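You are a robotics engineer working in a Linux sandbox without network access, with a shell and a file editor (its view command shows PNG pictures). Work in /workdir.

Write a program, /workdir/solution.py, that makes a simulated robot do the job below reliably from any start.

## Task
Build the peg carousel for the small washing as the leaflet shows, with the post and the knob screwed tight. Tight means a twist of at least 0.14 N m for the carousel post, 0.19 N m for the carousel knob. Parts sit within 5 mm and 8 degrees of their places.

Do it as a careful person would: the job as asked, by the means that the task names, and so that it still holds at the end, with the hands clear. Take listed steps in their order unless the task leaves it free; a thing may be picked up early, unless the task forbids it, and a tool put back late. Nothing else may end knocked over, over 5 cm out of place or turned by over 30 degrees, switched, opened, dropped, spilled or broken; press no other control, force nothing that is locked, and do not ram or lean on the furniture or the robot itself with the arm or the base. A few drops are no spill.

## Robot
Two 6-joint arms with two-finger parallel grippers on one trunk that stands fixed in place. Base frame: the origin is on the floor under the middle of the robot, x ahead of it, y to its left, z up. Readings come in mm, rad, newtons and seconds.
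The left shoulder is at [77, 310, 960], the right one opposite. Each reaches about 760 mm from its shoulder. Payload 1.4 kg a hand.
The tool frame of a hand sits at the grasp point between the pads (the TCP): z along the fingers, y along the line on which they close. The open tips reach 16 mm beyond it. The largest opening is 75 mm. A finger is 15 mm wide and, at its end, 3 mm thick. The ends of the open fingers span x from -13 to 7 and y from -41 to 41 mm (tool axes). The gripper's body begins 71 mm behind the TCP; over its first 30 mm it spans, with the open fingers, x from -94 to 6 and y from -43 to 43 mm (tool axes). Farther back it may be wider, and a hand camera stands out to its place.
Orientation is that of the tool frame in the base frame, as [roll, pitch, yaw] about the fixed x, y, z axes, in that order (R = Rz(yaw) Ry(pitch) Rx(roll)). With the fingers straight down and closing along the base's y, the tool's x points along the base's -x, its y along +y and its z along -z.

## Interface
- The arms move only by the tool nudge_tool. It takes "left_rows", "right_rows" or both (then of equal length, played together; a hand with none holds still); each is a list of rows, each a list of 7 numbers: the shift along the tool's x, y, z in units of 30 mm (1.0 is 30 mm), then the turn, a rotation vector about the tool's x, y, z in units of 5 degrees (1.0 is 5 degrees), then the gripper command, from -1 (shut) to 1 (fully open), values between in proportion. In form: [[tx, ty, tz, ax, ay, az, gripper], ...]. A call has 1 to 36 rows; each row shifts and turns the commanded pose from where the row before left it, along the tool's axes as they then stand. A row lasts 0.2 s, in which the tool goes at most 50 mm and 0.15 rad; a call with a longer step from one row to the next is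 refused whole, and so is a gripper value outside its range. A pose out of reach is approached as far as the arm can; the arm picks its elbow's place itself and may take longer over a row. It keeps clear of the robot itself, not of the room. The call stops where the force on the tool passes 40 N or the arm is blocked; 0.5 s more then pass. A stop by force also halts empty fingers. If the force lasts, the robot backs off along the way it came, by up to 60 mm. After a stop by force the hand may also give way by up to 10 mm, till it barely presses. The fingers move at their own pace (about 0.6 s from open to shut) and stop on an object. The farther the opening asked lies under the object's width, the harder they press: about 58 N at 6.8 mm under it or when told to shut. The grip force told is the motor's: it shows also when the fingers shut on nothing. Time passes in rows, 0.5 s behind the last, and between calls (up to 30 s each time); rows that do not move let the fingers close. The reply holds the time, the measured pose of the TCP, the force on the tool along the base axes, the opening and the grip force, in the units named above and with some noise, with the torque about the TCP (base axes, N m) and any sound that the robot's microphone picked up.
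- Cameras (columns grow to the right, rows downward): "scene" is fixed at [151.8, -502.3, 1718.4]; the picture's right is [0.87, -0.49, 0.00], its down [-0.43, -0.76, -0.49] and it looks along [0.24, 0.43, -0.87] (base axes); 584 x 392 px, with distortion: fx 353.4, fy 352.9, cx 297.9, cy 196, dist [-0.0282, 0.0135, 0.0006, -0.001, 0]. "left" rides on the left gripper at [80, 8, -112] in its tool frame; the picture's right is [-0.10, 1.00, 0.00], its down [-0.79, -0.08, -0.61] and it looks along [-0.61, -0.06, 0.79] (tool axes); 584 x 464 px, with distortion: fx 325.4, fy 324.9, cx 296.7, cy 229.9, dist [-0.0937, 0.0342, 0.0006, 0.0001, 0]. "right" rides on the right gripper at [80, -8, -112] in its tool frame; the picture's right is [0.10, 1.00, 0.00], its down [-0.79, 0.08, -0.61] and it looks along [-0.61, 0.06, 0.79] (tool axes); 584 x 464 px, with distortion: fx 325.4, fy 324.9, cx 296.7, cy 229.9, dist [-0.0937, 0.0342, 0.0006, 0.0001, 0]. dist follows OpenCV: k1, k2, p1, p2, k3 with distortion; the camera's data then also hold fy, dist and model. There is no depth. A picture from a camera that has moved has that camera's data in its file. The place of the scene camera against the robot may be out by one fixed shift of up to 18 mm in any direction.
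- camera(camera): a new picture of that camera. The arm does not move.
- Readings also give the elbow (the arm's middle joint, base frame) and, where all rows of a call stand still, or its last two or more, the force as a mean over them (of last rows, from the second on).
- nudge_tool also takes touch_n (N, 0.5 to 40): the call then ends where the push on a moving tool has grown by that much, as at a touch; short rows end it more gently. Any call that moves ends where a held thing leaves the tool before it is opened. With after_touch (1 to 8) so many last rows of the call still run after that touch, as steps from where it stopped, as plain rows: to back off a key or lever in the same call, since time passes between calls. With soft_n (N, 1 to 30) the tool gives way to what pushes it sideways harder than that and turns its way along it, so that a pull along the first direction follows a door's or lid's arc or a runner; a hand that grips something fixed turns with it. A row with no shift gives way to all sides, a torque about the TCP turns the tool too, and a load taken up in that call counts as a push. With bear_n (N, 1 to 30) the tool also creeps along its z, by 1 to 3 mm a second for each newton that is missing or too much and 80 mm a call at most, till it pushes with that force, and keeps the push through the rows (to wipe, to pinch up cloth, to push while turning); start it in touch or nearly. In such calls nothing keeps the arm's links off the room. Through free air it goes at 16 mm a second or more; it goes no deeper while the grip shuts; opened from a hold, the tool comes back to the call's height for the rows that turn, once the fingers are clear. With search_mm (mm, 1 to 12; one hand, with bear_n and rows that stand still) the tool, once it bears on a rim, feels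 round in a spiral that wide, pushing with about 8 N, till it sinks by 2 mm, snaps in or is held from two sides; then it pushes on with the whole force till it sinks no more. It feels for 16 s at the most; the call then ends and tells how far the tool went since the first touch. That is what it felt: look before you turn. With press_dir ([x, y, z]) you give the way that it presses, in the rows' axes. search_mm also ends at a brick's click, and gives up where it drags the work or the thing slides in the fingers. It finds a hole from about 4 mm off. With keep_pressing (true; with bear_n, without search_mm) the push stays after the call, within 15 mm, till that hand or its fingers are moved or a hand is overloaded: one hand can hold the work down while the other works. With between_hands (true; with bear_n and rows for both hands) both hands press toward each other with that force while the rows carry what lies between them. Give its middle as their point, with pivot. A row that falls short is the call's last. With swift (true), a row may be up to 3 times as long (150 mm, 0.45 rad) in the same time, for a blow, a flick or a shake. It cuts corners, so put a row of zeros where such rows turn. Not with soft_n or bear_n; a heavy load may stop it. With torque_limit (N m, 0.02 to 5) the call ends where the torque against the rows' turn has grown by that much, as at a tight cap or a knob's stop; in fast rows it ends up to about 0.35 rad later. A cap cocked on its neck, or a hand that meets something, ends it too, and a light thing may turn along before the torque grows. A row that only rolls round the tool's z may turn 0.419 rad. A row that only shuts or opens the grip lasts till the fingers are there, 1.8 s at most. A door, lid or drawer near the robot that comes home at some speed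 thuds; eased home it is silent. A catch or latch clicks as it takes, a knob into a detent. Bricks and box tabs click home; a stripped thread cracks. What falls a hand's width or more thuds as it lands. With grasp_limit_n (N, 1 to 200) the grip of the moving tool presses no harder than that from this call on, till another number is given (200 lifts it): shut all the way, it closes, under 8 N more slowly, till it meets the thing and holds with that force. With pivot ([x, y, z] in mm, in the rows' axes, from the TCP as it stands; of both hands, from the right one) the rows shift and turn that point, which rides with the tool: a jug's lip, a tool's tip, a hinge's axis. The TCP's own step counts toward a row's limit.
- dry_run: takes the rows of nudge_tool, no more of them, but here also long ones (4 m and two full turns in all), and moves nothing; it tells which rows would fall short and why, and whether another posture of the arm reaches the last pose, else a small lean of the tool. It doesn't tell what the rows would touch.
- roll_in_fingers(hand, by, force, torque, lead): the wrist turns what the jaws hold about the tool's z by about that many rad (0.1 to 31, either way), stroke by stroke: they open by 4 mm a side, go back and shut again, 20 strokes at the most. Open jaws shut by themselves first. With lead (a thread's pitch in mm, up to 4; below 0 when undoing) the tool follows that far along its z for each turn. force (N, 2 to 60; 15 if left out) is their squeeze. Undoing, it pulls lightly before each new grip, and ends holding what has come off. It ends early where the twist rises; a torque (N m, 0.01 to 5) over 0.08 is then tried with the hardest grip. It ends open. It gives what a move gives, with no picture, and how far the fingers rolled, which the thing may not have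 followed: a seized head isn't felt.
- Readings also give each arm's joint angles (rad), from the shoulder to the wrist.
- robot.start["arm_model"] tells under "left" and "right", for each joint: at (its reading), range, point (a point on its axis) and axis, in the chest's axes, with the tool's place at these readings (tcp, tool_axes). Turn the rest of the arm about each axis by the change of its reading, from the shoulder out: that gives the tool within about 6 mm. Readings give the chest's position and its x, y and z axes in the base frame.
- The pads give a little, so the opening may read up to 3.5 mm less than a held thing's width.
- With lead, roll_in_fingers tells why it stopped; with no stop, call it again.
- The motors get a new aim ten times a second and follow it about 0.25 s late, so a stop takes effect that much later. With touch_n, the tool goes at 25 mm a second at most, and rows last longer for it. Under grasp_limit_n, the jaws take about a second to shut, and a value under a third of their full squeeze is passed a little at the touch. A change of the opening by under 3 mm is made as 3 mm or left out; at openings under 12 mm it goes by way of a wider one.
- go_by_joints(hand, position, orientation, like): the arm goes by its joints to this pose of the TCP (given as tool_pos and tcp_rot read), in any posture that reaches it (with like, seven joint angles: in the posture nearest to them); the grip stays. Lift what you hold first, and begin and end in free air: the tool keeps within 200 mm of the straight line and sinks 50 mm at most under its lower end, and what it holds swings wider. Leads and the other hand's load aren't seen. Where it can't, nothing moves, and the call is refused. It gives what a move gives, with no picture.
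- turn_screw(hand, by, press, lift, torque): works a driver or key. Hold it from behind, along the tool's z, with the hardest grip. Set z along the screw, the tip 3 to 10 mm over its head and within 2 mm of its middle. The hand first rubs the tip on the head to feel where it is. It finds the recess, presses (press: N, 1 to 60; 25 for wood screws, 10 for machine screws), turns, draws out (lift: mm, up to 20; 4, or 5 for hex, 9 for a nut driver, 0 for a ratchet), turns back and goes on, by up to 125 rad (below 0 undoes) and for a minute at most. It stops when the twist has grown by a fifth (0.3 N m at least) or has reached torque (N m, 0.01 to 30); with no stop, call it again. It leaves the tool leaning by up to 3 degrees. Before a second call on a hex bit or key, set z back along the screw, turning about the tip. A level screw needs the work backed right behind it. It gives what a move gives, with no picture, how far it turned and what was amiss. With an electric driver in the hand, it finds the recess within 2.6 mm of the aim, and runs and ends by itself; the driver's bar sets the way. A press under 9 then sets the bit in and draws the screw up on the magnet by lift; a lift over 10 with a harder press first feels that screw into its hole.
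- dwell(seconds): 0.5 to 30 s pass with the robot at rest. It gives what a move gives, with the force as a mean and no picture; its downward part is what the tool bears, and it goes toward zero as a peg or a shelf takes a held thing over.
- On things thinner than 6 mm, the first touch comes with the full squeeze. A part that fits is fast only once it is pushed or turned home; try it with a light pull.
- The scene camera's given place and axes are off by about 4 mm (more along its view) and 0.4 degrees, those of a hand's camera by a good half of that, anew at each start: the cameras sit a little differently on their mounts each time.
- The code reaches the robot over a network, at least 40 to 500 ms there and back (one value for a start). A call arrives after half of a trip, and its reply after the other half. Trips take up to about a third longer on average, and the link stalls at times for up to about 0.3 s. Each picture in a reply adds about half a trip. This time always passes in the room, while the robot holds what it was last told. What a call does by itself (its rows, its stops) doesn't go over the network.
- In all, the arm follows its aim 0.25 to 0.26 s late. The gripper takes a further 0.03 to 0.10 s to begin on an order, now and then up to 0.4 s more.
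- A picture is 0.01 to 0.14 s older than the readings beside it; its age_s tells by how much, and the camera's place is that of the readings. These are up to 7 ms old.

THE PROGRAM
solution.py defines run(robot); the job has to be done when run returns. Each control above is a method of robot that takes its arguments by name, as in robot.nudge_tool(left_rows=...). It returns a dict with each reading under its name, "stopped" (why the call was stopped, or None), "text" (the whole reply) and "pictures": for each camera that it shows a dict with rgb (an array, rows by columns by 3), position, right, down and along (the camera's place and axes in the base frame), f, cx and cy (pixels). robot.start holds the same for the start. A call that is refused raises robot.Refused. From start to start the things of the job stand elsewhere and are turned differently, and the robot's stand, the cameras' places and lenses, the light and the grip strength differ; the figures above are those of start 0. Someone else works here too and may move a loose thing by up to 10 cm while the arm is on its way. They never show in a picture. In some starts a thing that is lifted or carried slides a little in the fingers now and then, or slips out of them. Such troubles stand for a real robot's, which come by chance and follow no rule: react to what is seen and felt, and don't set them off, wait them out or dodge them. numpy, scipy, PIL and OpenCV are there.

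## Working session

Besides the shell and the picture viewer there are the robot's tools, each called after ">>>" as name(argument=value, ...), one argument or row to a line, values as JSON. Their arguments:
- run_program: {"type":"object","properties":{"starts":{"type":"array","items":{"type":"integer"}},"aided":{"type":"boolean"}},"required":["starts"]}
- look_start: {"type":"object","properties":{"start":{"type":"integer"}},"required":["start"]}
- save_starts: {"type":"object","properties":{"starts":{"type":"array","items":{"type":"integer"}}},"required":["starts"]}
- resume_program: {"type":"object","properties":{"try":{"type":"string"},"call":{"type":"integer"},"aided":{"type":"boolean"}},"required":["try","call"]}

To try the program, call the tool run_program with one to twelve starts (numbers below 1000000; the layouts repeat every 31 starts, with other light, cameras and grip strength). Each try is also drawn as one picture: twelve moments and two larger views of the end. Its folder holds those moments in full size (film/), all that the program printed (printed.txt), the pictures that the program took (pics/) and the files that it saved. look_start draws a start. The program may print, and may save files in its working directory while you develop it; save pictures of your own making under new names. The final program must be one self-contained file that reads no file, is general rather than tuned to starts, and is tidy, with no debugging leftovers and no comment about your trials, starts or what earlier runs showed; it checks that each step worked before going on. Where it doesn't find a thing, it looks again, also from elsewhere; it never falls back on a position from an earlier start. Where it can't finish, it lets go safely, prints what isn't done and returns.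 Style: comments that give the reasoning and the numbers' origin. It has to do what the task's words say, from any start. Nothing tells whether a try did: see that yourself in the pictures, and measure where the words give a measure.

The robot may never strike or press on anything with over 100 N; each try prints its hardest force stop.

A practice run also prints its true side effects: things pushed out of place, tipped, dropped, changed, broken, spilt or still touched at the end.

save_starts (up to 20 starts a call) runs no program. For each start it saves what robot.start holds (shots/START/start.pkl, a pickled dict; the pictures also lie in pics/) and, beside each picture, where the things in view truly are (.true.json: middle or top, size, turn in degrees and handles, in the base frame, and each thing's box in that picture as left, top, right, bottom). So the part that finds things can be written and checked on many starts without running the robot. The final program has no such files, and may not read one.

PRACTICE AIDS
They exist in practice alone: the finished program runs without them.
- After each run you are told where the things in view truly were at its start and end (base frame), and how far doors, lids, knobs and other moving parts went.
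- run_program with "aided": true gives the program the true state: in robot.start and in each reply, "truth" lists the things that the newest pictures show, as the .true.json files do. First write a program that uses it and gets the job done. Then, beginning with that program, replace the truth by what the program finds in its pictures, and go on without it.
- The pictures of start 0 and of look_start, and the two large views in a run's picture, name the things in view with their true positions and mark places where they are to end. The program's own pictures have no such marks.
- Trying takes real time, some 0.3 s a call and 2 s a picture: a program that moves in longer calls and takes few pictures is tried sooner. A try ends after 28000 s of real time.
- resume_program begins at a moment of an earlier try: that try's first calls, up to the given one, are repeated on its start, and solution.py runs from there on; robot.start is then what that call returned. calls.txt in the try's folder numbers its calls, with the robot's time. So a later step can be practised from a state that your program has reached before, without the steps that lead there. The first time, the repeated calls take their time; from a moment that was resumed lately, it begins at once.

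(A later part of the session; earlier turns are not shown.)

```bash
cd /workdir/dev; cat src/h_job.py
```

```text
# ----------------------------------------------------------------------------------- the job

ORDER = ("dish", "post", "hub", "arm", "disc", "knob", "peg")
# For each screwed part: the twist (N m) that the task asks for, and the length of its thread as the pictures show it sink.
SCREWED = {"post": (0.14, 6.0), "knob": (0.19, 7.2)}
PITCH = 1.25
# For each part: what it sits on, and how high on that.
STACK = {"dish": ("foot", 20), "post": ("foot", 24), "hub": ("post", 150), "disc": ("hub", 38), "knob": ("post", 202)}


class Builder(Mover):
    """The steps of the leaflet."""
    # Spots that cover the table as far as the hands reach, with the middle of each hand's half first.
    SPOTS = {"left": [(370, 490), (500, 490), (280, 490), (400, 620), (400, 360), (460, 220), (560, 350), (540, 630), (300, 200)],
             "right": [(370, -110), (480, 20), (280, -110), (520, -130), (380, -240), (480, 180), (300, 20), (520, -260)]}

    def __init__(self, robot):
        super().__init__(robot)
        self.done = set()  # the foot once it is placed, the screwed parts once they are tight, and the inspection
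        self.turned = dict.fromkeys(SCREWED, 0)

    # Finding

    def missing(self):
        counts = {**KIT, **dict.fromkeys(TRAYS, 1)}
        return [kind for kind, count in counts.items() if len(self.world.all(kind, doubted=False)) < count]

    def scan(self, hand, spot, distance, least_share, heading):
        """Looks at a spot and searches the picture for all that is missing; tells where it isn't sure."""
        try:
            if abs(hand.other.tool()[1, 3] - spot[1]) < 330:
                self.make_way(hand)
            self.watch(hand, np.array([*spot[:2], TRAY_Z + 15]), distance, 0, heading)
        except NoWay:
            return []
        picture = self.rig.shoot(hand)
        self.world.see(picture, hand.side, self.rig.openings(), most=30)
        finder = Finder(self.world, picture, hand.side, self.rig.openings(), least_share)
        finder.find_all()
        note("missing", self.missing(), np.array(finder.hints).round())
        return finder.hints

    def explore(self, hand, kinds, spots, least_share=0.8):
        """Views these spots, and from nearer whatever they hint at, till none of kinds is missing."""
        followed = []
        for spot in spots:
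            distance = 280
            while spot is not None and set(kinds) & set(self.missing()):
                ahead = least_share > 0.7 and distance == 280  # the first views show the parts' long sides
                hints = self.scan(hand, spot, distance, least_share, 0 if ahead else None)
                hints = [p for p in hints if np.linalg.norm(p - BASES[hand.side]) < 650
                         and all(np.linalg.norm(p - q) > 60 for q in followed)]
                spot, distance = next(iter(hints), None), 210
                followed += hints[:1]

    def survey(self):
        """The hands keep over the post's height till it is found, as all other parts are low."""
        world, left, right = self.world, self.hands["left"], self.hands["right"]
        self.explore(right, ("dish", "hub", "disc", "peg", "post", "foot"), self.SPOTS["right"])
        if world.one("post"):
            world.charted = TABLE_Z + 80
            self.fence()
        if world.one("foot"):  # seen by both hands, it ties their errors together
            self.scan(left, world.one("foot").T[:3, 3], 260, 0.8, 0)
        self.explore(left, ("arm", "knob", "foot"), self.SPOTS["left"])
        for hand in (left, right):
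            self.explore(hand, self.missing(), self.SPOTS[hand.side], 0.5)
        if not all(world.one(kind) for kind in ("foot", "post", "peg tray")):
            raise Trouble("not found: " + ", ".join(self.missing()))
        self.fence()
        world.charted = TABLE_Z

    def fence(self):
        """The leaflet stands behind the foot, beyond the trays; a wall along their far edges keeps the hands off it."""
        world = self.world
        far = max(apply(t.T, t.shape.corners)[:, 0].max() for t in world.things if t.kind in (*TRAYS, "foot"))
        T = at(far + 5, world.one("foot").T[1, 3] if world.one("foot") else 200, TABLE_Z)
        world.reset(world.one("leaflet") or world.add("leaflet", T, np.zeros((6, 6))), T, np.zeros((6, 6)))

    def search(self):
        """Finds again what was moved or dropped: round where it was last, then all over the table."""
        world = self.world
        for thing in [t for t in world.things if t.doubted]:
            spot = thing.T[:3, 3]
            nearer = sorted(self.hands.values(), key=lambda h: np.linalg.norm(spot - BASES[h.side]))
            for hand, turned in ((nearer[0], 0), (nearer[0], 50), (nearer[0], -50), (nearer[1], 0)):
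                if thing in world.things and thing.doubted:
                    hints = self.scan(hand, spot, 270, 0.7, bearing(spot - BASES[hand.side]) + turned)
                    self.explore(hand, [thing.kind], hints[:1], 0.6)
            for hand in nearer:
                self.explore(hand, [thing.kind], self.SPOTS[hand.side], 0.5)
        for thing in [t for t in world.things if t.doubted]:
            thing.doubted, thing.unseen = False, True  # the work goes on if a part went in and is nowhere else
            if not thing.fitted:
                world.remove(thing)
        for peg in world.all("peg", turn_known=False):
            if not peg.lies():
                self.read_turn(peg)

    def read_turn(self, peg):
        """Tells how a peg that stands free is turned, from near by and from up to four sides."""
        first, merits = peg.T, np.zeros(len(PEG_TURNS))
        for hand in itertools.islice(self.view_free(apply(peg.T, (0, 0, 25)), 170, 45), 4):
            picture, = self.rig.look([hand], peg)
            merits += self.world.turn_merits(picture, hand.side, self.rig.openings(), peg, yaw_of(inv(first) @ peg.T))
            best = PEG_TURNS[merits.argmax()]
            note("turn", merits)
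            self.world.twist(peg, best - yaw_of(inv(first) @ peg.T))
            if merits.max() > merits[np.abs(wrap(PEG_TURNS - best, 180)) > 20].max() + 0.15:
                return

    def view_free(self, point, distance, pitch):
        """Yields a free hand each time it has got to a new view of a point."""
        hands = sorted((h for h in self.hands.values() if not h.held), key=lambda h: np.linalg.norm(point - h.tool()[:3, 3]))
        for turned, hand in itertools.product((0, 55, -55), hands):
            try:
                self.watch(hand, point, distance, pitch, bearing(point - BASES[hand.side]) + turned)
            except NoWay:
                continue
            yield hand

    def locate(self):
        """Makes sure of where the carousel stands and how it is turned."""
        for hand in self.view_free(self.world.one("dish").T[:3, 3] + 110 * UP, 290, 20):
            if self.world.relocate(self.rig.shoot(hand), hand.side, self.rig.openings()):
                return
        raise Trouble("the carousel can't be made out")

    def confirm(self, thing):
        """Makes sure that a part has stayed in its seat; if no view shows it there, it is searched for."""
        views = self.view_free(apply(thing.T, thing.shape.middle), 210, 35)
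        while not thing.sight and (hand := next(views, None)):
            self.rig.look([hand], thing, *self.world.carousel()[:2])
        if not thing.sight:
            thing.doubted = True
            self.search()
            if thing not in self.world.things:
                raise Trouble(f"the {thing.kind} has come off")

    def inspect(self):
        """Makes sure that all pegs still hang in their eyes; the knob holds the other parts."""
        self.locate()
        for peg in [t for t in self.world.all("peg") if not t.sight]:
            self.confirm(peg)
        self.done.add("inspection")

    # The foot

    def place_foot(self):
        """The arms are short, so the foot is slid to where both hands reach all that has to go on it."""
        self.search()
        world, foot = self.world, self.world.one("foot")
        if foot is None:
            raise Trouble("the foot can't be found")
        room = [(t.shape, inv(t.T)) for t in world.things if t is not foot]

        def effort(T):
            total = 0
            for kind, z in (("dish", 20), ("post", 30), ("hub", 174), ("disc", 212), ("knob", 232), ("arm", 178), ("peg", 162)):
                out = {"arm": 31 - TENON_X, "peg": 31 - TENON_X + EYE_X}.get(kind, 0)
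                seats = [T @ at(z=z, yaw=yaw) @ at(out) for yaw in range(0, 360, 20)]
                costs = [[c.min() for _, _, c in self.costs(hand, world.all(kind), seats)] for hand in self.hands.values()]
                costs = np.minimum(np.min(costs, 0), [150 if t.lies() else 1000 for t in world.all(kind)])
                total += costs.max(initial=0) + costs.sum() / 6
            # The carousel is 150 mm in radius, and beside it the hand needs 85 mm to get down to the last parts.
            nearest = min((apart(T, t.T) for t in world.all("peg") + world.all("arm")), default=235)
            return total + max(235 - nearest, 0) + 0.03 * apart(T, foot.T)

        def way_clear(T):
            rim = foot.shape.skin[foot.shape.skin[:, 2] < 20][::3]
            points = np.concatenate([apply(P, rim) for P in between(foot.T, T)])
            return all(shape.distance(apply(back, points)).min() > 4 for shape, back in room)

        places = [T for T in self.free_places(foot, [at(yaw=yaw_of(foot.T))], 20) if T[2, 3] == TABLE_Z and way_clear(T)]
        efforts = [effort(T) for T in places + [foot.T]]
        goal = (places + [foot.T])[np.argmin(efforts)]
        note("foot", foot.T[:2, 3], goal[:2, 3], min(efforts), efforts[-1], len(places))
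        if apart(goal, foot.T) > 15:
            self.drag_foot(goal)
        self.done.add("foot")

    def drag_foot(self, goal):
        """Slides the foot by its stud. It takes about 12 N, at which the soft arm trails by some 50 mm."""
        world, foot = self.world, self.world.one("foot")
        plan = self.plan([foot], [Target(world, None, goal)])
        if plan is None:
            raise Trouble("no hand can slide the foot")
        hand, _, grasp, _ = plan
        self.grip(hand, foot, grasp)
        aim = world.place(foot)
        for _ in range(6):
            rest = (goal[:3, 3] - world.place(foot)[:3, 3]) * [1, 1, 0]
            if np.linalg.norm(rest) < 8 or not hand.holds():
                break
            aim = moved(aim, rest)
            hand.slide(raised(aim, 10) @ grasp.T, 10)

        def here():
            return at(*world.place(foot)[:2, 3], TABLE_Z, yaw_of(world.place(foot)))

        for _ in range(2):  # takes the pull off, so that the hand doesn't spring on when it opens
            hand.slide(here() @ grasp.T, 10)
        world.reset(foot, here(), spread([3, 3, 0.05], [0.03, 0.03, 0.01]))
        self.let_go(hand)
        self.rig.look([hand], foot)
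        foot.doubted = not foot.sight
        if foot.doubted or apart(foot.T, goal) > 20:
            raise Trouble("the foot didn't get to its place")

    # Mounting

    def targets(self, kind):
        """The free places for a kind of part, with the hub spun by each angle that it may be."""
        world, spins, toll = self.world, (0,), 30
        if kind == "arm":
            places = [(world.one("hub"), T @ at(-TENON_X, 0, 4)) for T in SOCKETS]
            spins = range(-170, 181, 10) if world.all("arm", fitted=True) else spins
        elif kind == "peg":  # should the knob clamp the hub, a spin the other way would undo the screws
            places = [(arm, at(EYE_X, 0, -16, yaw)) for arm in world.all("arm") for yaw in (0, 180)]
            spins, toll = range(-180, 1, 10), 60
        else:
            height = STACK[kind][1] + (SCREWED[kind][1] if kind in SCREWED else 0)
            places = [(world.one(STACK[kind][0]), at(z=height, yaw=yaw)) for yaw in range(0, 360, 15)]
        targets = []
        for parent, T in places:
            gap = min((apart(parent.T @ T, t.T) for t in world.all(kind, fitted=True)), default=50)
            if gap > 20:  # arms side by side leave room at the other sockets for a hand that comes level
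                targets += [Target(world, parent, T, a, (toll + abs(a) / 5) * (a != 0) + 10 * (kind == "arm" and gap > 110))
                            for a in spins]
        return targets

    def choices(self, kind):
        """The loose parts to choose from, in groups. A lying arm goes in as early as it can, while there is room."""
        loose = self.world.all(kind, fitted=False)

        def covers(upper, lower):
            points = np.concatenate([apply(raised(lower.T, z), lower.shape.skin) for z in (6, 14, 22, 30)])
            return upper is not lower and upper.shape.distance(apply(inv(upper.T), points)).min() < 3

        lying = [t for t in loose if t.lies()]
        free = [t for t in lying if not any(covers(upper, t) for upper in loose)]
        above = [t for t in loose if t not in lying and any(covers(t, lower) for lower in lying)]
        standing = [t for t in loose if t not in lying]
        return [group for group in ([free] if self.world.all("arm", fitted=True) else []) + [above, standing, free, lying] if group]

    def fetch(self, kind):
        """Takes a part that can then be brought to a free place, spinning the hub or re-laying the part if need be."""
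        for _ in range(8):
            self.search()
            targets = self.targets(kind)
            for things in self.choices(kind):
                plan = self.plan(things, targets) or self.plan_relay(things, targets)
                if plan:
                    break
            else:
                raise Trouble(f"no {kind} is to be found where a hand can take it")
            hand, thing, grasp, target = plan
            if target.spin:
                self.spin(target.spin)
                continue
            self.take(hand, thing, grasp)
            if target.parent:
                return hand
            self.set_down(hand, target.T)
        raise Trouble(f"the {kind} can't be brought within reach")

    def plan_relay(self, things, targets):
        """A plan that lays a part down at a free place, from where a hand can then bring it to one of targets."""
        for thing in things:
            rest = at(z=-self.world.floor(thing.T[:3, 3])) @ at(*-thing.T[:2, 3]) @ thing.T
            if not thing.lies() and thing.kind in ("peg", "post"):
                continue  # they would topple
            rest = RESTS["arm"][2][0] if thing.kind == "arm" and not thing.lies() else rest
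            yaws = range(0, 360, 30) if thing.kind in ("arm", "peg", "post") else (0,)
            ghosts = [Thing(thing.kind, T, None) for T in self.free_places(thing, [at(yaw=a) @ rest for a in yaws], 45)]
            if not ghosts:
                continue
            hands, extra = self.hands.values(), np.array([[target.cost] for target in targets])
            second = np.min([[(c + extra).min() for _, _, c in self.costs(h, ghosts, [t.T for t in targets])] for h in hands], 0)
            first = np.min([next(self.costs(h, [thing], [g.T for g in ghosts]))[2].min(1) for h in hands], 0)
            for k in np.argsort(first + second)[:40]:
                if first[k] + second[k] < np.inf and self.plan([ghosts[k]], targets, ignore=[thing]):
                    plan = self.plan([thing], [Target(self.world, None, ghosts[k].T)])
                    if plan:
                        note("relay", ghosts[k].T[:3, 3])
                        return plan
        return None

    def best_target(self, hand):
        """The easiest free place for the part as it now sits in the fingers."""
        thing, drop = hand.held, HEIGHTS[hand.held.kind][1]
        local, options = cached(hand_balls, round(hand.width + 16)), []
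        for target in self.targets(thing.kind):
            T = target.T @ inv(thing.T)
            poses = [raised(T, 3), raised(T, 3) @ BACK, raised(T, drop)]
            if thing.kind in SCREWED:  # a place from which the thread can be started is better
                target.cost += min(strain(hand, [target.T @ at(yaw=-45) @ inv(thing.T)]), 50)
            options.append((strain(hand, poses, 0.025) + target.cost + 50 * (target.spin != 0) + self.whim(), poses, target))
        for cost, poses, target in sorted(options, key=lambda o: o[0]):
            room = Room(hand, (), (), target.spin)
            if cost < np.inf and all(room.clearance(hand.joints(T), local) > 0 for T in poses):
                return target
        raise NoWay(f"the {thing.kind} sits so in the fingers that it can't be brought in")

    def mount(self, kind):
        world = self.world
        hand = next((h for h in self.hands.values() if h.held), None) or self.fetch(kind)
        thing, target = hand.held, self.best_target(hand)
        for _ in range(3):
            if target.spin:
                self.spin(target.spin)
                target = self.best_target(hand)
        if target.spin:
            raise NoWay(f"no place for the {kind} comes within reach")
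        parent, seat, insertion = target.parent, target.seat, Insertion(self, hand, target, *HEIGHTS[kind][1:])
        insertion.run()
        if kind in SCREWED:
            with contextlib.suppress(NoWay):
                self.park(hand.other)  # the turn needs the room
                insertion.eyes = [hand]
            self.turned[kind] = self.start_thread(hand, parent.T @ raised(seat, -2))
        world.fasten(thing, parent, seat)
        self.let_go(hand)
        self.rig.look(insertion.eyes, thing, *insertion.guides)
        note("after", thing.sight, to_step(inv(parent.T @ seat) @ thing.T) / [1, 1, 1, DEG, DEG, DEG])
        self.confirm(thing)

    # Screwing

    def start_thread(self, hand, T):
        """Turns the held part on as far as the wrist goes, so that it can't topple when it is let go."""
        room, local = Room(hand), cached(hand_balls, round(hand.width + 16))
        poses = (T @ at(yaw=-angle) @ inv(hand.held.T) for angle in range(0, 121, 4))
        poses = list(itertools.takewhile(lambda P: strain(hand, (P, P @ BACK)) < np.inf and all(
            room.clearance(hand.joints(Q), local) > 0 for Q in (P, P @ BACK)), poses))
        note("start thread", 4 * len(poses))
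        if len(poses) < 4:
            return 0
        hand.glide(poses + poses[-1:])
        return 4 * (len(poses) - 1)

    def plan_strokes(self, thing):
        """The hand, pitch and headings (falling, as a screw is tightened) of the longest clear stroke."""
        best = (0,)
        centre, local = at(*thing.T[:3, 3]), cached(hand_balls, ROUND_GRIPS[thing.kind][0] + 14)
        for hand, pitch in itertools.product(self.hands.values(), range(0, 51, 5)):
            room = Room(hand, [thing], ())
            headings = bearing(centre[:3, 3] - BASES[hand.side]) + np.arange(90, -91, -6)

            def free(heading):
                T = centre @ round_grip(thing.kind, heading, pitch)
                return strain(hand, (T, raised(T, 12), raised(T, -10))) < np.inf and room.clearance(hand.joints(T), local) > 0.5

            for usable, run in itertools.groupby(headings, free):
                run = list(run)
                if usable and len(run) - pitch / 10 > best[0]:
                    best = (len(run) - pitch / 10, hand, pitch, run)
        if best[0] < 2:
            raise Trouble(f"no hand can turn the {thing.kind}")
        return best[1:]

    def screw(self, kind):
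        """Runs a part down in long strokes, and once the twist rises, turns it on in small steps till it is tight.

        The robot's own stop on torque is too coarse for twists as small as its joints' friction. So the twist is read
        at rest after each piece of a stroke, less what it read while the thread ran free.
        """
        world, thing = self.world, self.world.one(kind)
        (twist_asked, length), width = SCREWED[kind], ROUND_GRIPS[kind][0]
        guides = world.all("dish") + world.all("disc", fitted=True)
        hand, pitch, headings = self.plan_strokes(thing)
        note("strokes", hand.side, pitch, headings[0], headings[-1])
        middle, twists = headings[len(headings) // 2], []

        def grasp(heading, press=0):
            return at(*thing.T[:3, 3] - press * UP) @ round_grip(kind, heading, pitch)

        def stroke(start, end, pace, press=0):
            if hand.glide([grasp(h, press) for h in np.linspace(start, end, 2 + int(abs(end - start) / pace))[1:]]):
                raise Trouble("the hand met something")

        def look():
            """The knob drags the arms round, so they are left out."""
            self.rig.look([hand], *guides, thing, most=0 if kind == "knob" else 8)
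            if not any(guide.sight for guide in guides):
                raise Trouble("the carousel isn't where it was")

        def rest():
            """The mm of thread that should be left."""
            return max(length - PITCH * self.turned[kind] / 360, 0)

        def tighten():
            """One stroke with shut fingers; tells where it ended and whether the part is tight."""
            heading, snug = headings[0], False
            while heading > headings[-1] and len(twists) < 30:
                angle = min(5 if snug else 20 if rest() < 1.6 else 90, heading - headings[-1])
                # The bare foot turns along at about 0.1 N m; each mm of pressing (2 N) adds some 0.03 N m to that.
                press = (min(5 + 0.7 * len(twists), 10) if snug else 2.5) if kind == "post" else 0.5
                stroke(heading, heading - angle, 2 if snug else 7.5, press)
                heading, self.turned[kind] = heading - angle, self.turned[kind] + angle
                twist = hand.reading("ft_torque")[2] - np.median(hand.idle_twists)
                note("piece", self.turned[kind], twist, hand.reading("ft_torque"), hand.reading("contact_force"))
                if rest() > 1.6:
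                    hand.idle_twists.append(hand.reading("ft_torque")[2])
                elif snug or twist > 0.09:  # a free run scatters by 0.04 N m
                    twists.append(twist)
                    # Where the pads slip before the full margin is reached, the mean of several readings has to do.
                    if twist > twist_asked + (0.06 if snug else 0.14) or len(twists) > 12 and np.mean(twists[-6:]) > twist_asked + 0.015:
                        return heading, True
                    snug = twist > 0.09
            return heading, False

        self.make_way(hand)
        hand.travel(raised(grasp(middle), 12), 75)
        look()
        self.confirm(thing)
        hand.asked = width + 16
        hand.arrive(grasp(middle))
        heading, most = middle, max(self.turned[kind], 360 * length / PITCH) + 720
        while self.turned[kind] < most and len(twists) < 30:
            stroke(heading, headings[0], 7.5)
            hand.set_opening(0)
            if abs(hand.reading("opening") - width + 1) > 3.2:
                raise Trouble(f"the fingers missed the {kind}")
            heading, tight = tighten()
            hand.set_opening(75 if tight else width + 16)
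            thing.seat = at(z=STACK[kind][1] + (0 if tight else rest()))
            world.shaken(3 if twists else 1, 5)
            if tight:
                print(f"The {kind} is tight at {twists[-1]:.2f} N m.")
                self.done.add(kind)
                hand.slide(hand.tool() @ BACK)
                for arm in world.all("arm", fitted=True):  # the clamp has levelled them
                    arm.T = arm.parent.T @ arm.seat
                return self.locate()
            look()
            note("height", thing.T[:3, 3])
        raise Trouble(f"the {kind} doesn't get tight")

    # The whole

    def recover(self, give_back):
        """After a trouble: notes what was dropped, frees the hands and, if so told, puts back what they hold."""
        world = self.world
        for hand in self.hands.values():
            thing = hand.held
            if thing:
                self.rig.look([hand])
                if not hand.holds() or thing.sight is False and thing.kind == "dish":
                    T = world.place(thing)
                    world.reset(thing, at(*T[:2, 3], world.floor(T[:3, 3]), yaw_of(T)), spread([5, 5, 0.5], [1, 1, 5]))
                    thing.doubted, thing = True, None
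            if thing is None and hand.asked < 10:
                hand.set_opening(hand.reading("opening") + 16)
            if Room(hand, (), ()).clearance(world.joints[hand.side], hand.outline()) < 4:
                T = raised(hand.tool(), HEIGHTS[thing.kind][1]) if thing else hand.tool() @ BACK
                if hand.reaches(T):
                    hand.slide(T, 6)
        if world.all("dish", fitted=True):
            with contextlib.suppress(Trouble):
                self.locate()
        for hand in self.hands.values():
            if hand.held and give_back:
                self.give_back(hand)

    def next_step(self):
        """The name and the doing of the first step of the leaflet that isn't done."""
        if "foot" not in self.done:
            return "placing the foot", self.place_foot
        for kind in ORDER:
            if len(self.world.all(kind, fitted=True)) < KIT[kind]:
                return f"fitting the {kind}", lambda: self.mount(kind)
            if kind in SCREWED and kind not in self.done:
                return f"tightening the {kind}", lambda: self.screw(kind)
        return None if "inspection" in self.done else ("the last look", self.inspect)

    def build(self):
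        self.survey()
        for _ in range(70):  # there are 21 steps
            if not self.next_step():
                return
            name, step = self.next_step()
            note("=====", name)
            try:
                step()
                self.failures = 0
            except Trouble as trouble:
                print(f"{name}: {trouble}")
                note("TROUBLE", trouble)
                self.failures += 1
                if self.failures == 8:
                    return
                with contextlib.suppress(Trouble):
                    self.recover(give_back=self.failures % (2 if isinstance(trouble, NoWay) else 4) == 0)

    def finish(self):
        """Puts down what is still held, takes the hands away and tells what is left to do."""
        for hand in self.hands.values():
            with contextlib.suppress(Trouble):
                if hand.held:
                    self.recover(give_back=True)
        for hand in [*self.hands.values()] * 2:  # one may have to wait for the other
            with contextlib.suppress(Trouble):
                self.park(hand)
        unseen = ", ".join(t.kind for t in self.world.things if t.unseen)
        if self.next_step():
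            print(f"Not done: {self.next_step()[0]} and all after it.")
        else:
            print(f"Fitted, but not to be seen in its place: {unseen}." if unseen else "The carousel is built.")


def run(robot):
    builder = Builder(robot)
    try:
        builder.build()
    except (Trouble, robot.Refused) as trouble:
        print(f"Stopped: {trouble}")
    builder.finish()


def note(*words):
    pass
```

```bash
cd /workdir/dev; cat src/d_world.py
```

```text
# -------------------------------------------------------------------------------- the filter

UNMISTAKABLE = ("foot", "dish", "hub", "disc")  # large, and there is only one of each
# How far (mm, degrees) each fitted part strays from its seat: a quarter of the most that the play of its fit allows.
LOOSENESS = {"dish": (0.4, 0.1), "post": (0.2, 0.08), "hub": (0.25, 0.5), "arm": (0.3, 1.4), "disc": (0.3, 0.5),
             "knob": (0.3, 0.2), "peg": (0.35, 1.2)}
TENON = at(TENON_X, 0, 11)  # about this point an arm rocks in its socket
PEG_TURNS = np.arange(-90, 90, 15)
# A way in which things may have moved as one: by a motion with some noise, both in a frame.
Freedom = collections.namedtuple("Freedom", "things noise frame motion", defaults=[np.eye(4)] * 2)


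class Thing:
    """A part or a tray. T is its pose in the base frame, or in the tool frame of the hand that holds it."""

    def __init__(self, kind, T, index):
        self.kind, self.shape, self.T, self.index = kind, SHAPES[kind], T, index
        self.holder = None
        self.fitted = False  # it is on the carousel,
        self.parent, self.seat = None, None  # at this seat in that part's frame
        self.doubted = False  # it is no longer where T says; it stays an obstacle there till it is found again
        self.sight = None  # what the newest picture showed of it: True, False (it isn't there) or None
        self.unseen = False  # it was fitted, but no picture has shown it in its seat since
        self.turn_known = kind != "peg"  # from afar a peg looks round

    def lies(self):
        return tilt_of(self.T) > 45


class World:
    """An error-state Kalman filter over the poses of all things and the errors of both arms.

    An arm's errors are: an offset of each joint, a shift of its base, the sag of each joint under the
    arm's weight, the seat of its camera, some play in each joint that fades as the arm moves on, and
    the noise of the newest reading.
    """
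    OFFSET, SHIFT, SAG, SEAT, PLAY, NOISE = (slice(*s) for s in itertools.pairwise((0, 6, 9, 15, 21, 27, 33)))
    PLAY_SIGMA = np.array([0.1, 0.1, 0.12, 0.15, 0.2, 0.25]) * DEG
    NOISE_SIGMA = np.r_[[0.17] * 3, [0.04 * DEG] * 3]
    # The task gives 2 to 6 degrees at the hand (mostly from the wrist), and 2 mm and 0.25 degrees for a camera.
    PRIOR = np.r_[np.array([0.7, 1, 1.3, 3, 2.5, 2.5]) * DEG, [9] * 3, 1e-5, 0.003, 0.003, 0.01, 0.01, 0.01,
                  [2.2] * 3, [0.25 * DEG] * 3, PLAY_SIGMA, NOISE_SIGMA]

    def __init__(self, joints):
        self.joints, self.anchors = dict(joints), dict(joints)  # the newest readings, and those that the play holds for
        self.index = {side: np.arange(33) + 33 * k for k, side in enumerate(BASES)}
        self.errors = {side: np.zeros(33) for side in BASES}
        self.cov = np.diag(np.tile(self.PRIOR, 2) ** 2)
        self.things = []
        self.charted = TABLE_Z + 225  # below this height there may be things not yet found; the post is the tallest

    # The arms

    def fading(self, side, q):
        return np.exp(-np.abs(q - self.anchors[side]).sum() / 0.8)

    def bent(self, side, q, torques):
        e = self.errors[side]
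        return e[self.OFFSET] + e[self.SAG] * torques + e[self.PLAY] * self.fading(side, q)

    def true_chain(self, side, q):
        """chain() as the arm truly stands when its joints read q."""
        T, points, axes = chain(side, q + self.bent(side, q, weight_torques(*chain(side, q))))
        shift = self.errors[side][self.SHIFT]
        return moved(T, shift), points + shift, axes

    def tool(self, side):
        return self.true_chain(side, self.joints[side])[0] @ from_step(self.errors[side][self.NOISE])

    def joints_for(self, side, T):
        """What the joints have to read for the tool to be truly at T."""
        true = joints_for(side, moved(T, -self.errors[side][self.SHIFT]))
        torques = weight_torques(*chain(side, true))
        return true - self.bent(side, true - self.bent(side, true, torques), torques)

    def rough_joints(self, side, T):
        e = self.errors[side]
        return joints_for(side, at(*-e[self.SHIFT]) @ T) - e[self.OFFSET]

    def joint_room(self, side, q):
        """The commands end at the joints' read range, and the stops are where the joints truly are."""
        return np.minimum(joint_room(q), joint_room(q + self.errors[side][self.OFFSET] * [0, 0, 0, 1, 1, 1]))

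    def forget(self, side, part, keep, sigma):
        index = self.index[side][part]
        self.errors[side][part] *= keep
        self.cov[index] *= keep
        self.cov[:, index] *= keep
        self.cov[index, index] += (1 - keep ** 2) * sigma ** 2

    def follow(self, side, q):
        """Takes a new reading of the joints."""
        self.forget(side, self.NOISE, 0, self.NOISE_SIGMA)
        self.joints[side] = q

    def anchor(self, side):
        """Lets the play fade by the net way since it was last needed, so that a run-up there and back loses none."""
        if self.anchors[side] is not self.joints[side]:
            self.forget(side, self.PLAY, self.fading(side, self.joints[side]), self.PLAY_SIGMA)
            self.anchors[side] = self.joints[side]

    def tool_rates(self, side):
        """The step of the tool, in its own axes, for a change of the state."""
        self.anchor(side)
        q = self.joints[side]
        T, points, axes = self.true_chain(side, q)
        back = T[:3, :3].T
        J = np.r_[back @ np.cross(axes, T[:3, 3] - points).T, back @ axes.T]
        rates = np.zeros((6, len(self.cov)))
        rates[:, self.index[side]] = np.c_[J, np.r_[back, np.zeros((3, 3))], J * weight_torques(*chain(side, q)),
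                                           np.zeros((6, 6)), J, np.eye(6)]
        return rates

    def mount(self, side):
        return MOUNTS[side] @ from_step(self.errors[side][self.SEAT])

    # The things

    def all(self, kind, **state):
        return [t for t in self.things if t.kind == kind and all(getattr(t, k) == v for k, v in state.items())]

    def one(self, kind):
        return next(iter(self.all(kind)), None)

    def place(self, thing):
        return self.tool(thing.holder) @ thing.T if thing.holder else thing.T

    def unit(self, index):
        return np.eye(len(self.cov))[index]

    def place_rates(self, thing):
        rates = self.unit(thing.index)
        return rates + adjoint(inv(thing.T)) @ self.tool_rates(thing.holder) if thing.holder else rates

    def redefine(self, thing, T, rates, noise, holder=None):
        """Gives a thing a new pose whose error is rates times the state's error, plus noise."""
        row = rates @ self.cov
        own = row @ rates.T + noise
        self.cov[thing.index], self.cov[:, thing.index] = row, row.T
        self.cov[np.ix_(thing.index, thing.index)] = own
        thing.T, thing.holder = T, holder

    def add(self, kind, T, noise):
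        thing = Thing(kind, T, np.arange(6) + len(self.cov))
        self.cov = np.pad(self.cov, (0, 6))
        self.things.append(thing)
        self.reset(thing, T, noise)
        return thing

    def remove(self, thing):
        self.cov = np.delete(np.delete(self.cov, thing.index, 0), thing.index, 1)
        self.things.remove(thing)
        for other in self.things:
            other.index = other.index - 6 * (other.index[0] > thing.index[0])

    def floor(self, point, kind=None):
        """The height on which a part at that point would rest. Till the trays are found, all but the foot is on one."""
        trays = self.all("arm tray") + self.all("peg tray")
        over = any((np.abs(apply(inv(tray.T), point)[:2]) < (130, 165)).all() for tray in trays)
        return TRAY_Z if over or len(trays) < 2 and kind != "foot" else TABLE_Z

    def reset(self, thing, T, noise):
        self.redefine(thing, T, np.zeros((6, len(self.cov))), noise)

    def seat(self, thing, parent, T, noise):
        """The thing now lies at T in its parent's frame."""
        self.redefine(thing, parent.T @ T, adjoint(inv(T)) @ self.unit(parent.index), noise)

    def take(self, thing, side, noise):
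        T = inv(self.tool(side)) @ self.place(thing)
        self.redefine(thing, T, self.place_rates(thing) - adjoint(inv(T)) @ self.tool_rates(side), noise, side)

    def leave(self, thing, noise):
        self.redefine(thing, self.place(thing), self.place_rates(thing), noise)

    def loosen(self, things, noise, frame=None, motion=np.eye(4)):
        """The things have moved as one body, by a motion with that noise, both in the given frame."""
        frame = things[0].T if frame is None else frame
        rates = np.zeros((len(self.cov), 6))
        for thing in things:
            T = frame @ motion @ inv(frame) @ thing.T
            thing.T = pose(rot(rotvec(T[:3, :3])), T[:3, 3])  # the detour keeps rounding errors from growing
            rates[thing.index] = adjoint(inv(thing.T) @ frame)
        self.cov += rates @ noise @ rates.T

    def update(self, rates, info, pull):
        """Takes in a measurement of rates times the state, given by its normal equations."""
        across = self.cov @ rates.T
        gain = across @ np.linalg.inv(np.eye(len(info)) + info @ rates @ across)
        change = gain @ pull
        self.cov -= gain @ info @ across.T
        self.cov = (self.cov + self.cov.T) / 2
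        for side in BASES:
            self.errors[side] += change[self.index[side]]
        for thing in self.things:
            thing.T = thing.T @ from_step(change[thing.index])

    def measure(self, rates, values, sigmas):
        info = np.diag(1 / np.square(np.ones(len(rates)) * sigmas))
        self.update(np.array(rates), info, info @ values)

    # Pictures

    def in_camera(self, side, thing):
        """A thing's pose in a hand camera's frame and its rates; the tool frame itself for no thing."""
        mount = self.mount(side)
        if thing is None:
            T, rates = inv(mount), np.zeros((6, len(self.cov)))
        elif thing.holder == side:
            T, rates = inv(mount) @ thing.T, self.unit(thing.index)
        else:
            T = inv(self.tool(side) @ mount) @ self.place(thing)
            rates = self.place_rates(thing) - adjoint(inv(mount @ T)) @ self.tool_rates(side)
        return T, rates - adjoint(inv(T)) @ self.unit(self.index[side][self.SEAT])

    def bodies(self, side, openings, but=()):
        """All that may hide something from a hand's camera, with the poses in that camera's frame."""
        back = inv(self.tool(side) @ self.mount(side))
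        return ([(cached(hand_outline, round(openings[s])), back @ self.tool(s)) for s in BASES]
                + [(t.shape, back @ self.place(t)) for t in self.things if t not in but and t.kind != "leaflet"])

    def fit(self, picture, side, thing, others, shape=None):
        T, rates = self.in_camera(side, thing)
        fit = Fit(picture, shape or thing.shape, T, rates @ self.cov @ rates.T, others)
        fit.state_rates = rates
        return fit

    def see(self, picture, side, openings, focus=(), most=8):
        """Fits the things in focus, those held and so many of the largest that a hand camera's picture shows."""
        for thing in self.things:
            thing.sight = None
            if thing.holder:
                self.loosen([thing], spread(0.08, 0.08), np.eye(4))
        if openings[side] > 40:
            fit = self.fit(picture, side, None, [], shape=finger_edges(openings[side]))
            if fit.quality > 0.55:
                self.accept(fit)
        sizes = {}
        for thing in self.things:
            T = self.in_camera(side, thing)[0]
            points = seen_edges(picture, thing.shape, T, self.bodies(side, openings, [thing]))[0]
            if len(points) >= 12 and np.linalg.norm(T[:3, 3]) < (600 if thing.kind in UNMISTAKABLE else 470):
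                sizes[thing] = np.sum(thing.shape.spacing / apply(T, points)[:, 2]) * (thing.kind != "leaflet")
        order = sorted(filter(sizes.get, sizes), key=sizes.get, reverse=True)
        order = order[:most] + [t for t in order[most:] if t in focus or t.holder]
        # Each fit narrows the search for the next, so those that might take a neighbour for themselves come last.
        for thing in sorted(order, key=lambda t: t.kind not in UNMISTAKABLE):
            others = self.bodies(side, openings, [thing])
            fit = self.fit(picture, side, thing, others)
            if fit.count >= 12 and not fit.good() and (thing in focus or thing.holder):
                fit = self.fit_wider(picture, side, thing, others) or fit
            if fit.count >= 12:
                thing.sight = fit.good(0.7 if thing.doubted else 0)
                if thing.sight:
                    self.accept(fit)
                    thing.unseen = False
                loose = not thing.holder and not thing.fitted and not (thing.kind == "foot" and self.carousel()[1:])
                if thing.shape.colour and loose and fit.share() > 0.5:
                    thing.doubted = not thing.sight and (thing.doubted or fit.quality < 0.33 or fit.colour < 0.12)
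        picture.pose = self.tool(side) @ self.mount(side)

    def carousel(self):
        return self.all("foot") + [t for t in self.things if t.fitted]

    def rotor(self):
        """The parts that turn on the post."""
        return [t for t in self.things if t.fitted and t.kind in ("hub", "arm", "peg")]

    def spun(self, thing, angle):
        """Where a thing would be with the hub turned by that angle."""
        if angle and thing in self.rotor():
            hub = self.one("hub").T
            return hub @ at(yaw=angle) @ inv(hub) @ thing.T
        return self.place(thing)

    def freedoms(self, thing):
        """The ways in which a thing may have moved unseen, the likeliest first."""
        if thing.holder:  # it slides, or it swings between the pads
            return [Freedom([thing], spread(5, 4))] + [Freedom([thing], spread([3, 0.5, 3], [1, 4, 1]), motion=turn(y=s * angle))
                                                       for angle in range(12, 61, 12) for s in (-1, 1)]
        if thing not in self.carousel():
            return [Freedom([thing], spread([7, 7, 0], [0, 0, 7]), at(*thing.T[:3, 3]))]
        slid = [Freedom(self.carousel(), spread([mm, mm, 0], 0), self.one("foot").T) for mm in (7, 18)]
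        if thing.kind == "post":  # its two long edges would match any others
            return []
        if thing not in self.rotor():
            return slid
        spun = Freedom(self.rotor(), spread(0, [0, 0, 12 if thing.kind == "hub" else 5]), self.one("hub").T)
        if thing.kind == "hub":
            return [spun, *slid]
        if thing.kind == "arm":
            return [Freedom([thing, *self.all("peg", parent=thing)], spread(0.5, 3), thing.T @ TENON), spun]
        return [Freedom([thing], spread([1, 1, 5], 3), thing.T), spun]

    def fit_wider(self, picture, side, thing, others):
        """Looks for a thing as if it had moved in each of the ways that it can; None if it hasn't."""
        T, rates = self.in_camera(side, thing)
        for freedom in self.freedoms(thing):
            frame = inv(thing.T) @ freedom.frame
            A, change = adjoint(frame @ inv(freedom.motion)), frame @ freedom.motion @ inv(frame)
            fit = Fit(picture, thing.shape, T @ change, rates @ self.cov @ rates.T + A @ freedom.noise @ A.T, others)
            if fit.good(0.62 if np.allclose(change, np.eye(4)) else 0.7):
                self.loosen(*freedom)
                return self.fit(picture, side, thing, others)
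        return None

    def turn_merits(self, picture, side, openings, peg, turned=0):
        """How well a picture suits a peg that is turned about its axis by each of PEG_TURNS less that angle."""
        T, others = self.in_camera(side, peg)[0], self.bodies(side, openings, [peg])
        return np.array([Fit(picture, peg.shape, T @ at(yaw=angle - turned), spread([0.7, 0.7, 0.3], [0.3, 0.3, 5]), others).quality
                         for angle in PEG_TURNS])

    def twist(self, peg, angle):
        """A peg is turned about its axis by that much against what was thought."""
        T = at(yaw=angle)
        self.redefine(peg, peg.T @ T, adjoint(inv(T)) @ self.unit(peg.index), spread(0.3, [0.3, 0.3, 6]), peg.holder)
        peg.turn_known = True

    def sweep(self, picture, side, openings, things, motions):
        """Of these motions (base frame), the one after which most of the things' cores show their colour."""
        frames = inv(self.tool(side) @ self.mount(side)) @ np.array(motions)
        hands, hits, shown = self.bodies(side, openings, self.things), 0, 0
        for thing in things:
            X = np.concatenate([apply(T @ thing.T, thing.shape.core) for T in frames])
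            u, tint, seen = picture.pixels(X), np.zeros(len(X)), np.zeros(len(X))
            index = np.flatnonzero(picture.shows(u) & (X[:, 2] > 20))
            index = index[unhidden(X[index], hands)]
            tint[index], seen[index] = picture.colour_map(thing.shape.colour)[tuple(u[index].round().astype(int).T[::-1])], 1
            hits, shown = hits + tint.reshape(len(frames), -1).sum(1), shown + seen.reshape(len(frames), -1).sum(1)
        lengths = np.array([np.linalg.norm(apply(T, things[0].T[:3, 3]) - things[0].T[:3, 3]) for T in motions])
        return motions[np.argmax(hits / (shown + 8) - lengths / 4000)]  # of equal matches, the nearest

    def relocate(self, picture, side, openings):
        """Searches a picture for a carousel that was pushed by up to 11 cm or spun; tells whether it showed."""
        dish, arms = self.one("dish"), self.all("arm", fitted=True)

        def arms_show():
            sights = [arm.sight for arm in arms]
            return not arms or sights.count(True) > sights.count(False)

        self.see(picture, side, openings, [dish], 20)
        if not dish.sight:
            shifts = [at(x, y) for x in range(-110, 111, 5) for y in range(-110, 111, 5)]
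            self.loosen(self.carousel(), 0 * np.eye(6), np.eye(4), self.sweep(picture, side, openings, [dish], shifts))
            self.shaken(8)
            self.see(picture, side, openings, [dish, *self.rotor()[:1]], 0)
        if dish.sight and not arms_show():
            hub = self.one("hub").T
            spins = [hub @ at(yaw=angle) @ inv(hub) for angle in range(-180, 180, 2)]
            coloured = [t for t in self.rotor() if t.kind != "hub"]
            self.loosen(self.rotor(), 0 * np.eye(6), np.eye(4), self.sweep(picture, side, openings, coloured, spins))
            self.shaken(0, 2)
            self.see(picture, side, openings, [dish, *self.rotor()], 0)
        return dish.sight and arms_show()

    def fasten(self, thing, parent, seat):
        """A thing that was held now sits on the carousel. An arm hangs down as far as its tenon's play allows."""
        thing.T = parent.T @ seat @ (TENON @ turn(y=3.5) @ inv(TENON) if thing.kind == "arm" else np.eye(4))
        thing.parent, thing.seat, thing.fitted, thing.holder = parent, seat, True, None
        self.things.append(self.things.pop(self.things.index(thing)))  # so each part comes after its parent
        self.shaken(0.3, 2)

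    def shaken(self, mm, degrees=0):
        """The carousel was touched: it may have slid that far, and its hub may have turned that much.

        Each part is seated anew, where it seemed to be within the play of its fit, so errors can't pile up.
        """
        self.loosen(self.carousel(), spread([mm, mm, 0], 0), self.one("foot").T)
        for thing, T in [(t, inv(t.parent.T) @ t.T) for t in self.carousel()[1:]]:
            pivot, (shift, tilt) = TENON if thing.kind == "arm" else np.eye(4), LOOSENESS[thing.kind]
            noise = spread(shift, [tilt, tilt, tilt if thing.kind in YAW_SIGMA else 0.01])
            if thing.kind == "hub":
                thing.seat = at(*thing.seat[:3, 3], yaw_of(T))
                noise[5, 5] = (degrees * DEG) ** 2 + min(self.cov[thing.index[5], thing.index[5]], (2 * DEG) ** 2)
            most = 4 * np.sqrt(noise.diagonal())
            T = thing.seat @ pivot @ from_step(np.clip(to_step(inv(thing.seat @ pivot) @ T @ pivot), -most, most)) @ inv(pivot)
            self.seat(thing, thing.parent, T, adjoint(pivot) @ noise @ adjoint(pivot).T)

    def accept(self, fit):
        """Takes in a fit, but with no more weight than the shapes' own accuracy of about 0.15 mm deserves."""
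        centre = fit.points.mean(0)
        size = 2 * np.sqrt(((fit.points - centre) ** 2).sum(1).mean())
        ray = centre - inv(fit.guess)[:3, 3]
        floor = spread(0.08, 0.15 / size / DEG)
        # The post's distance would rest on its width alone, which blur and shade change by some percent.
        floor[:3, :3] += np.outer(ray, ray) * (0.06 if fit.shape is SHAPES["post"] else 0.15 / size) ** 2
        A = adjoint(at(*centre))
        damping = np.linalg.inv(np.eye(6) + fit.info @ A @ floor @ A.T)
        self.update(fit.state_rates, damping @ fit.info, damping @ fit.pull)


CACHE = {}


def cached(function, *arguments):
    key = (function, arguments)
    if key not in CACHE:
        CACHE[key] = function(*arguments)
    return CACHE[key]
```

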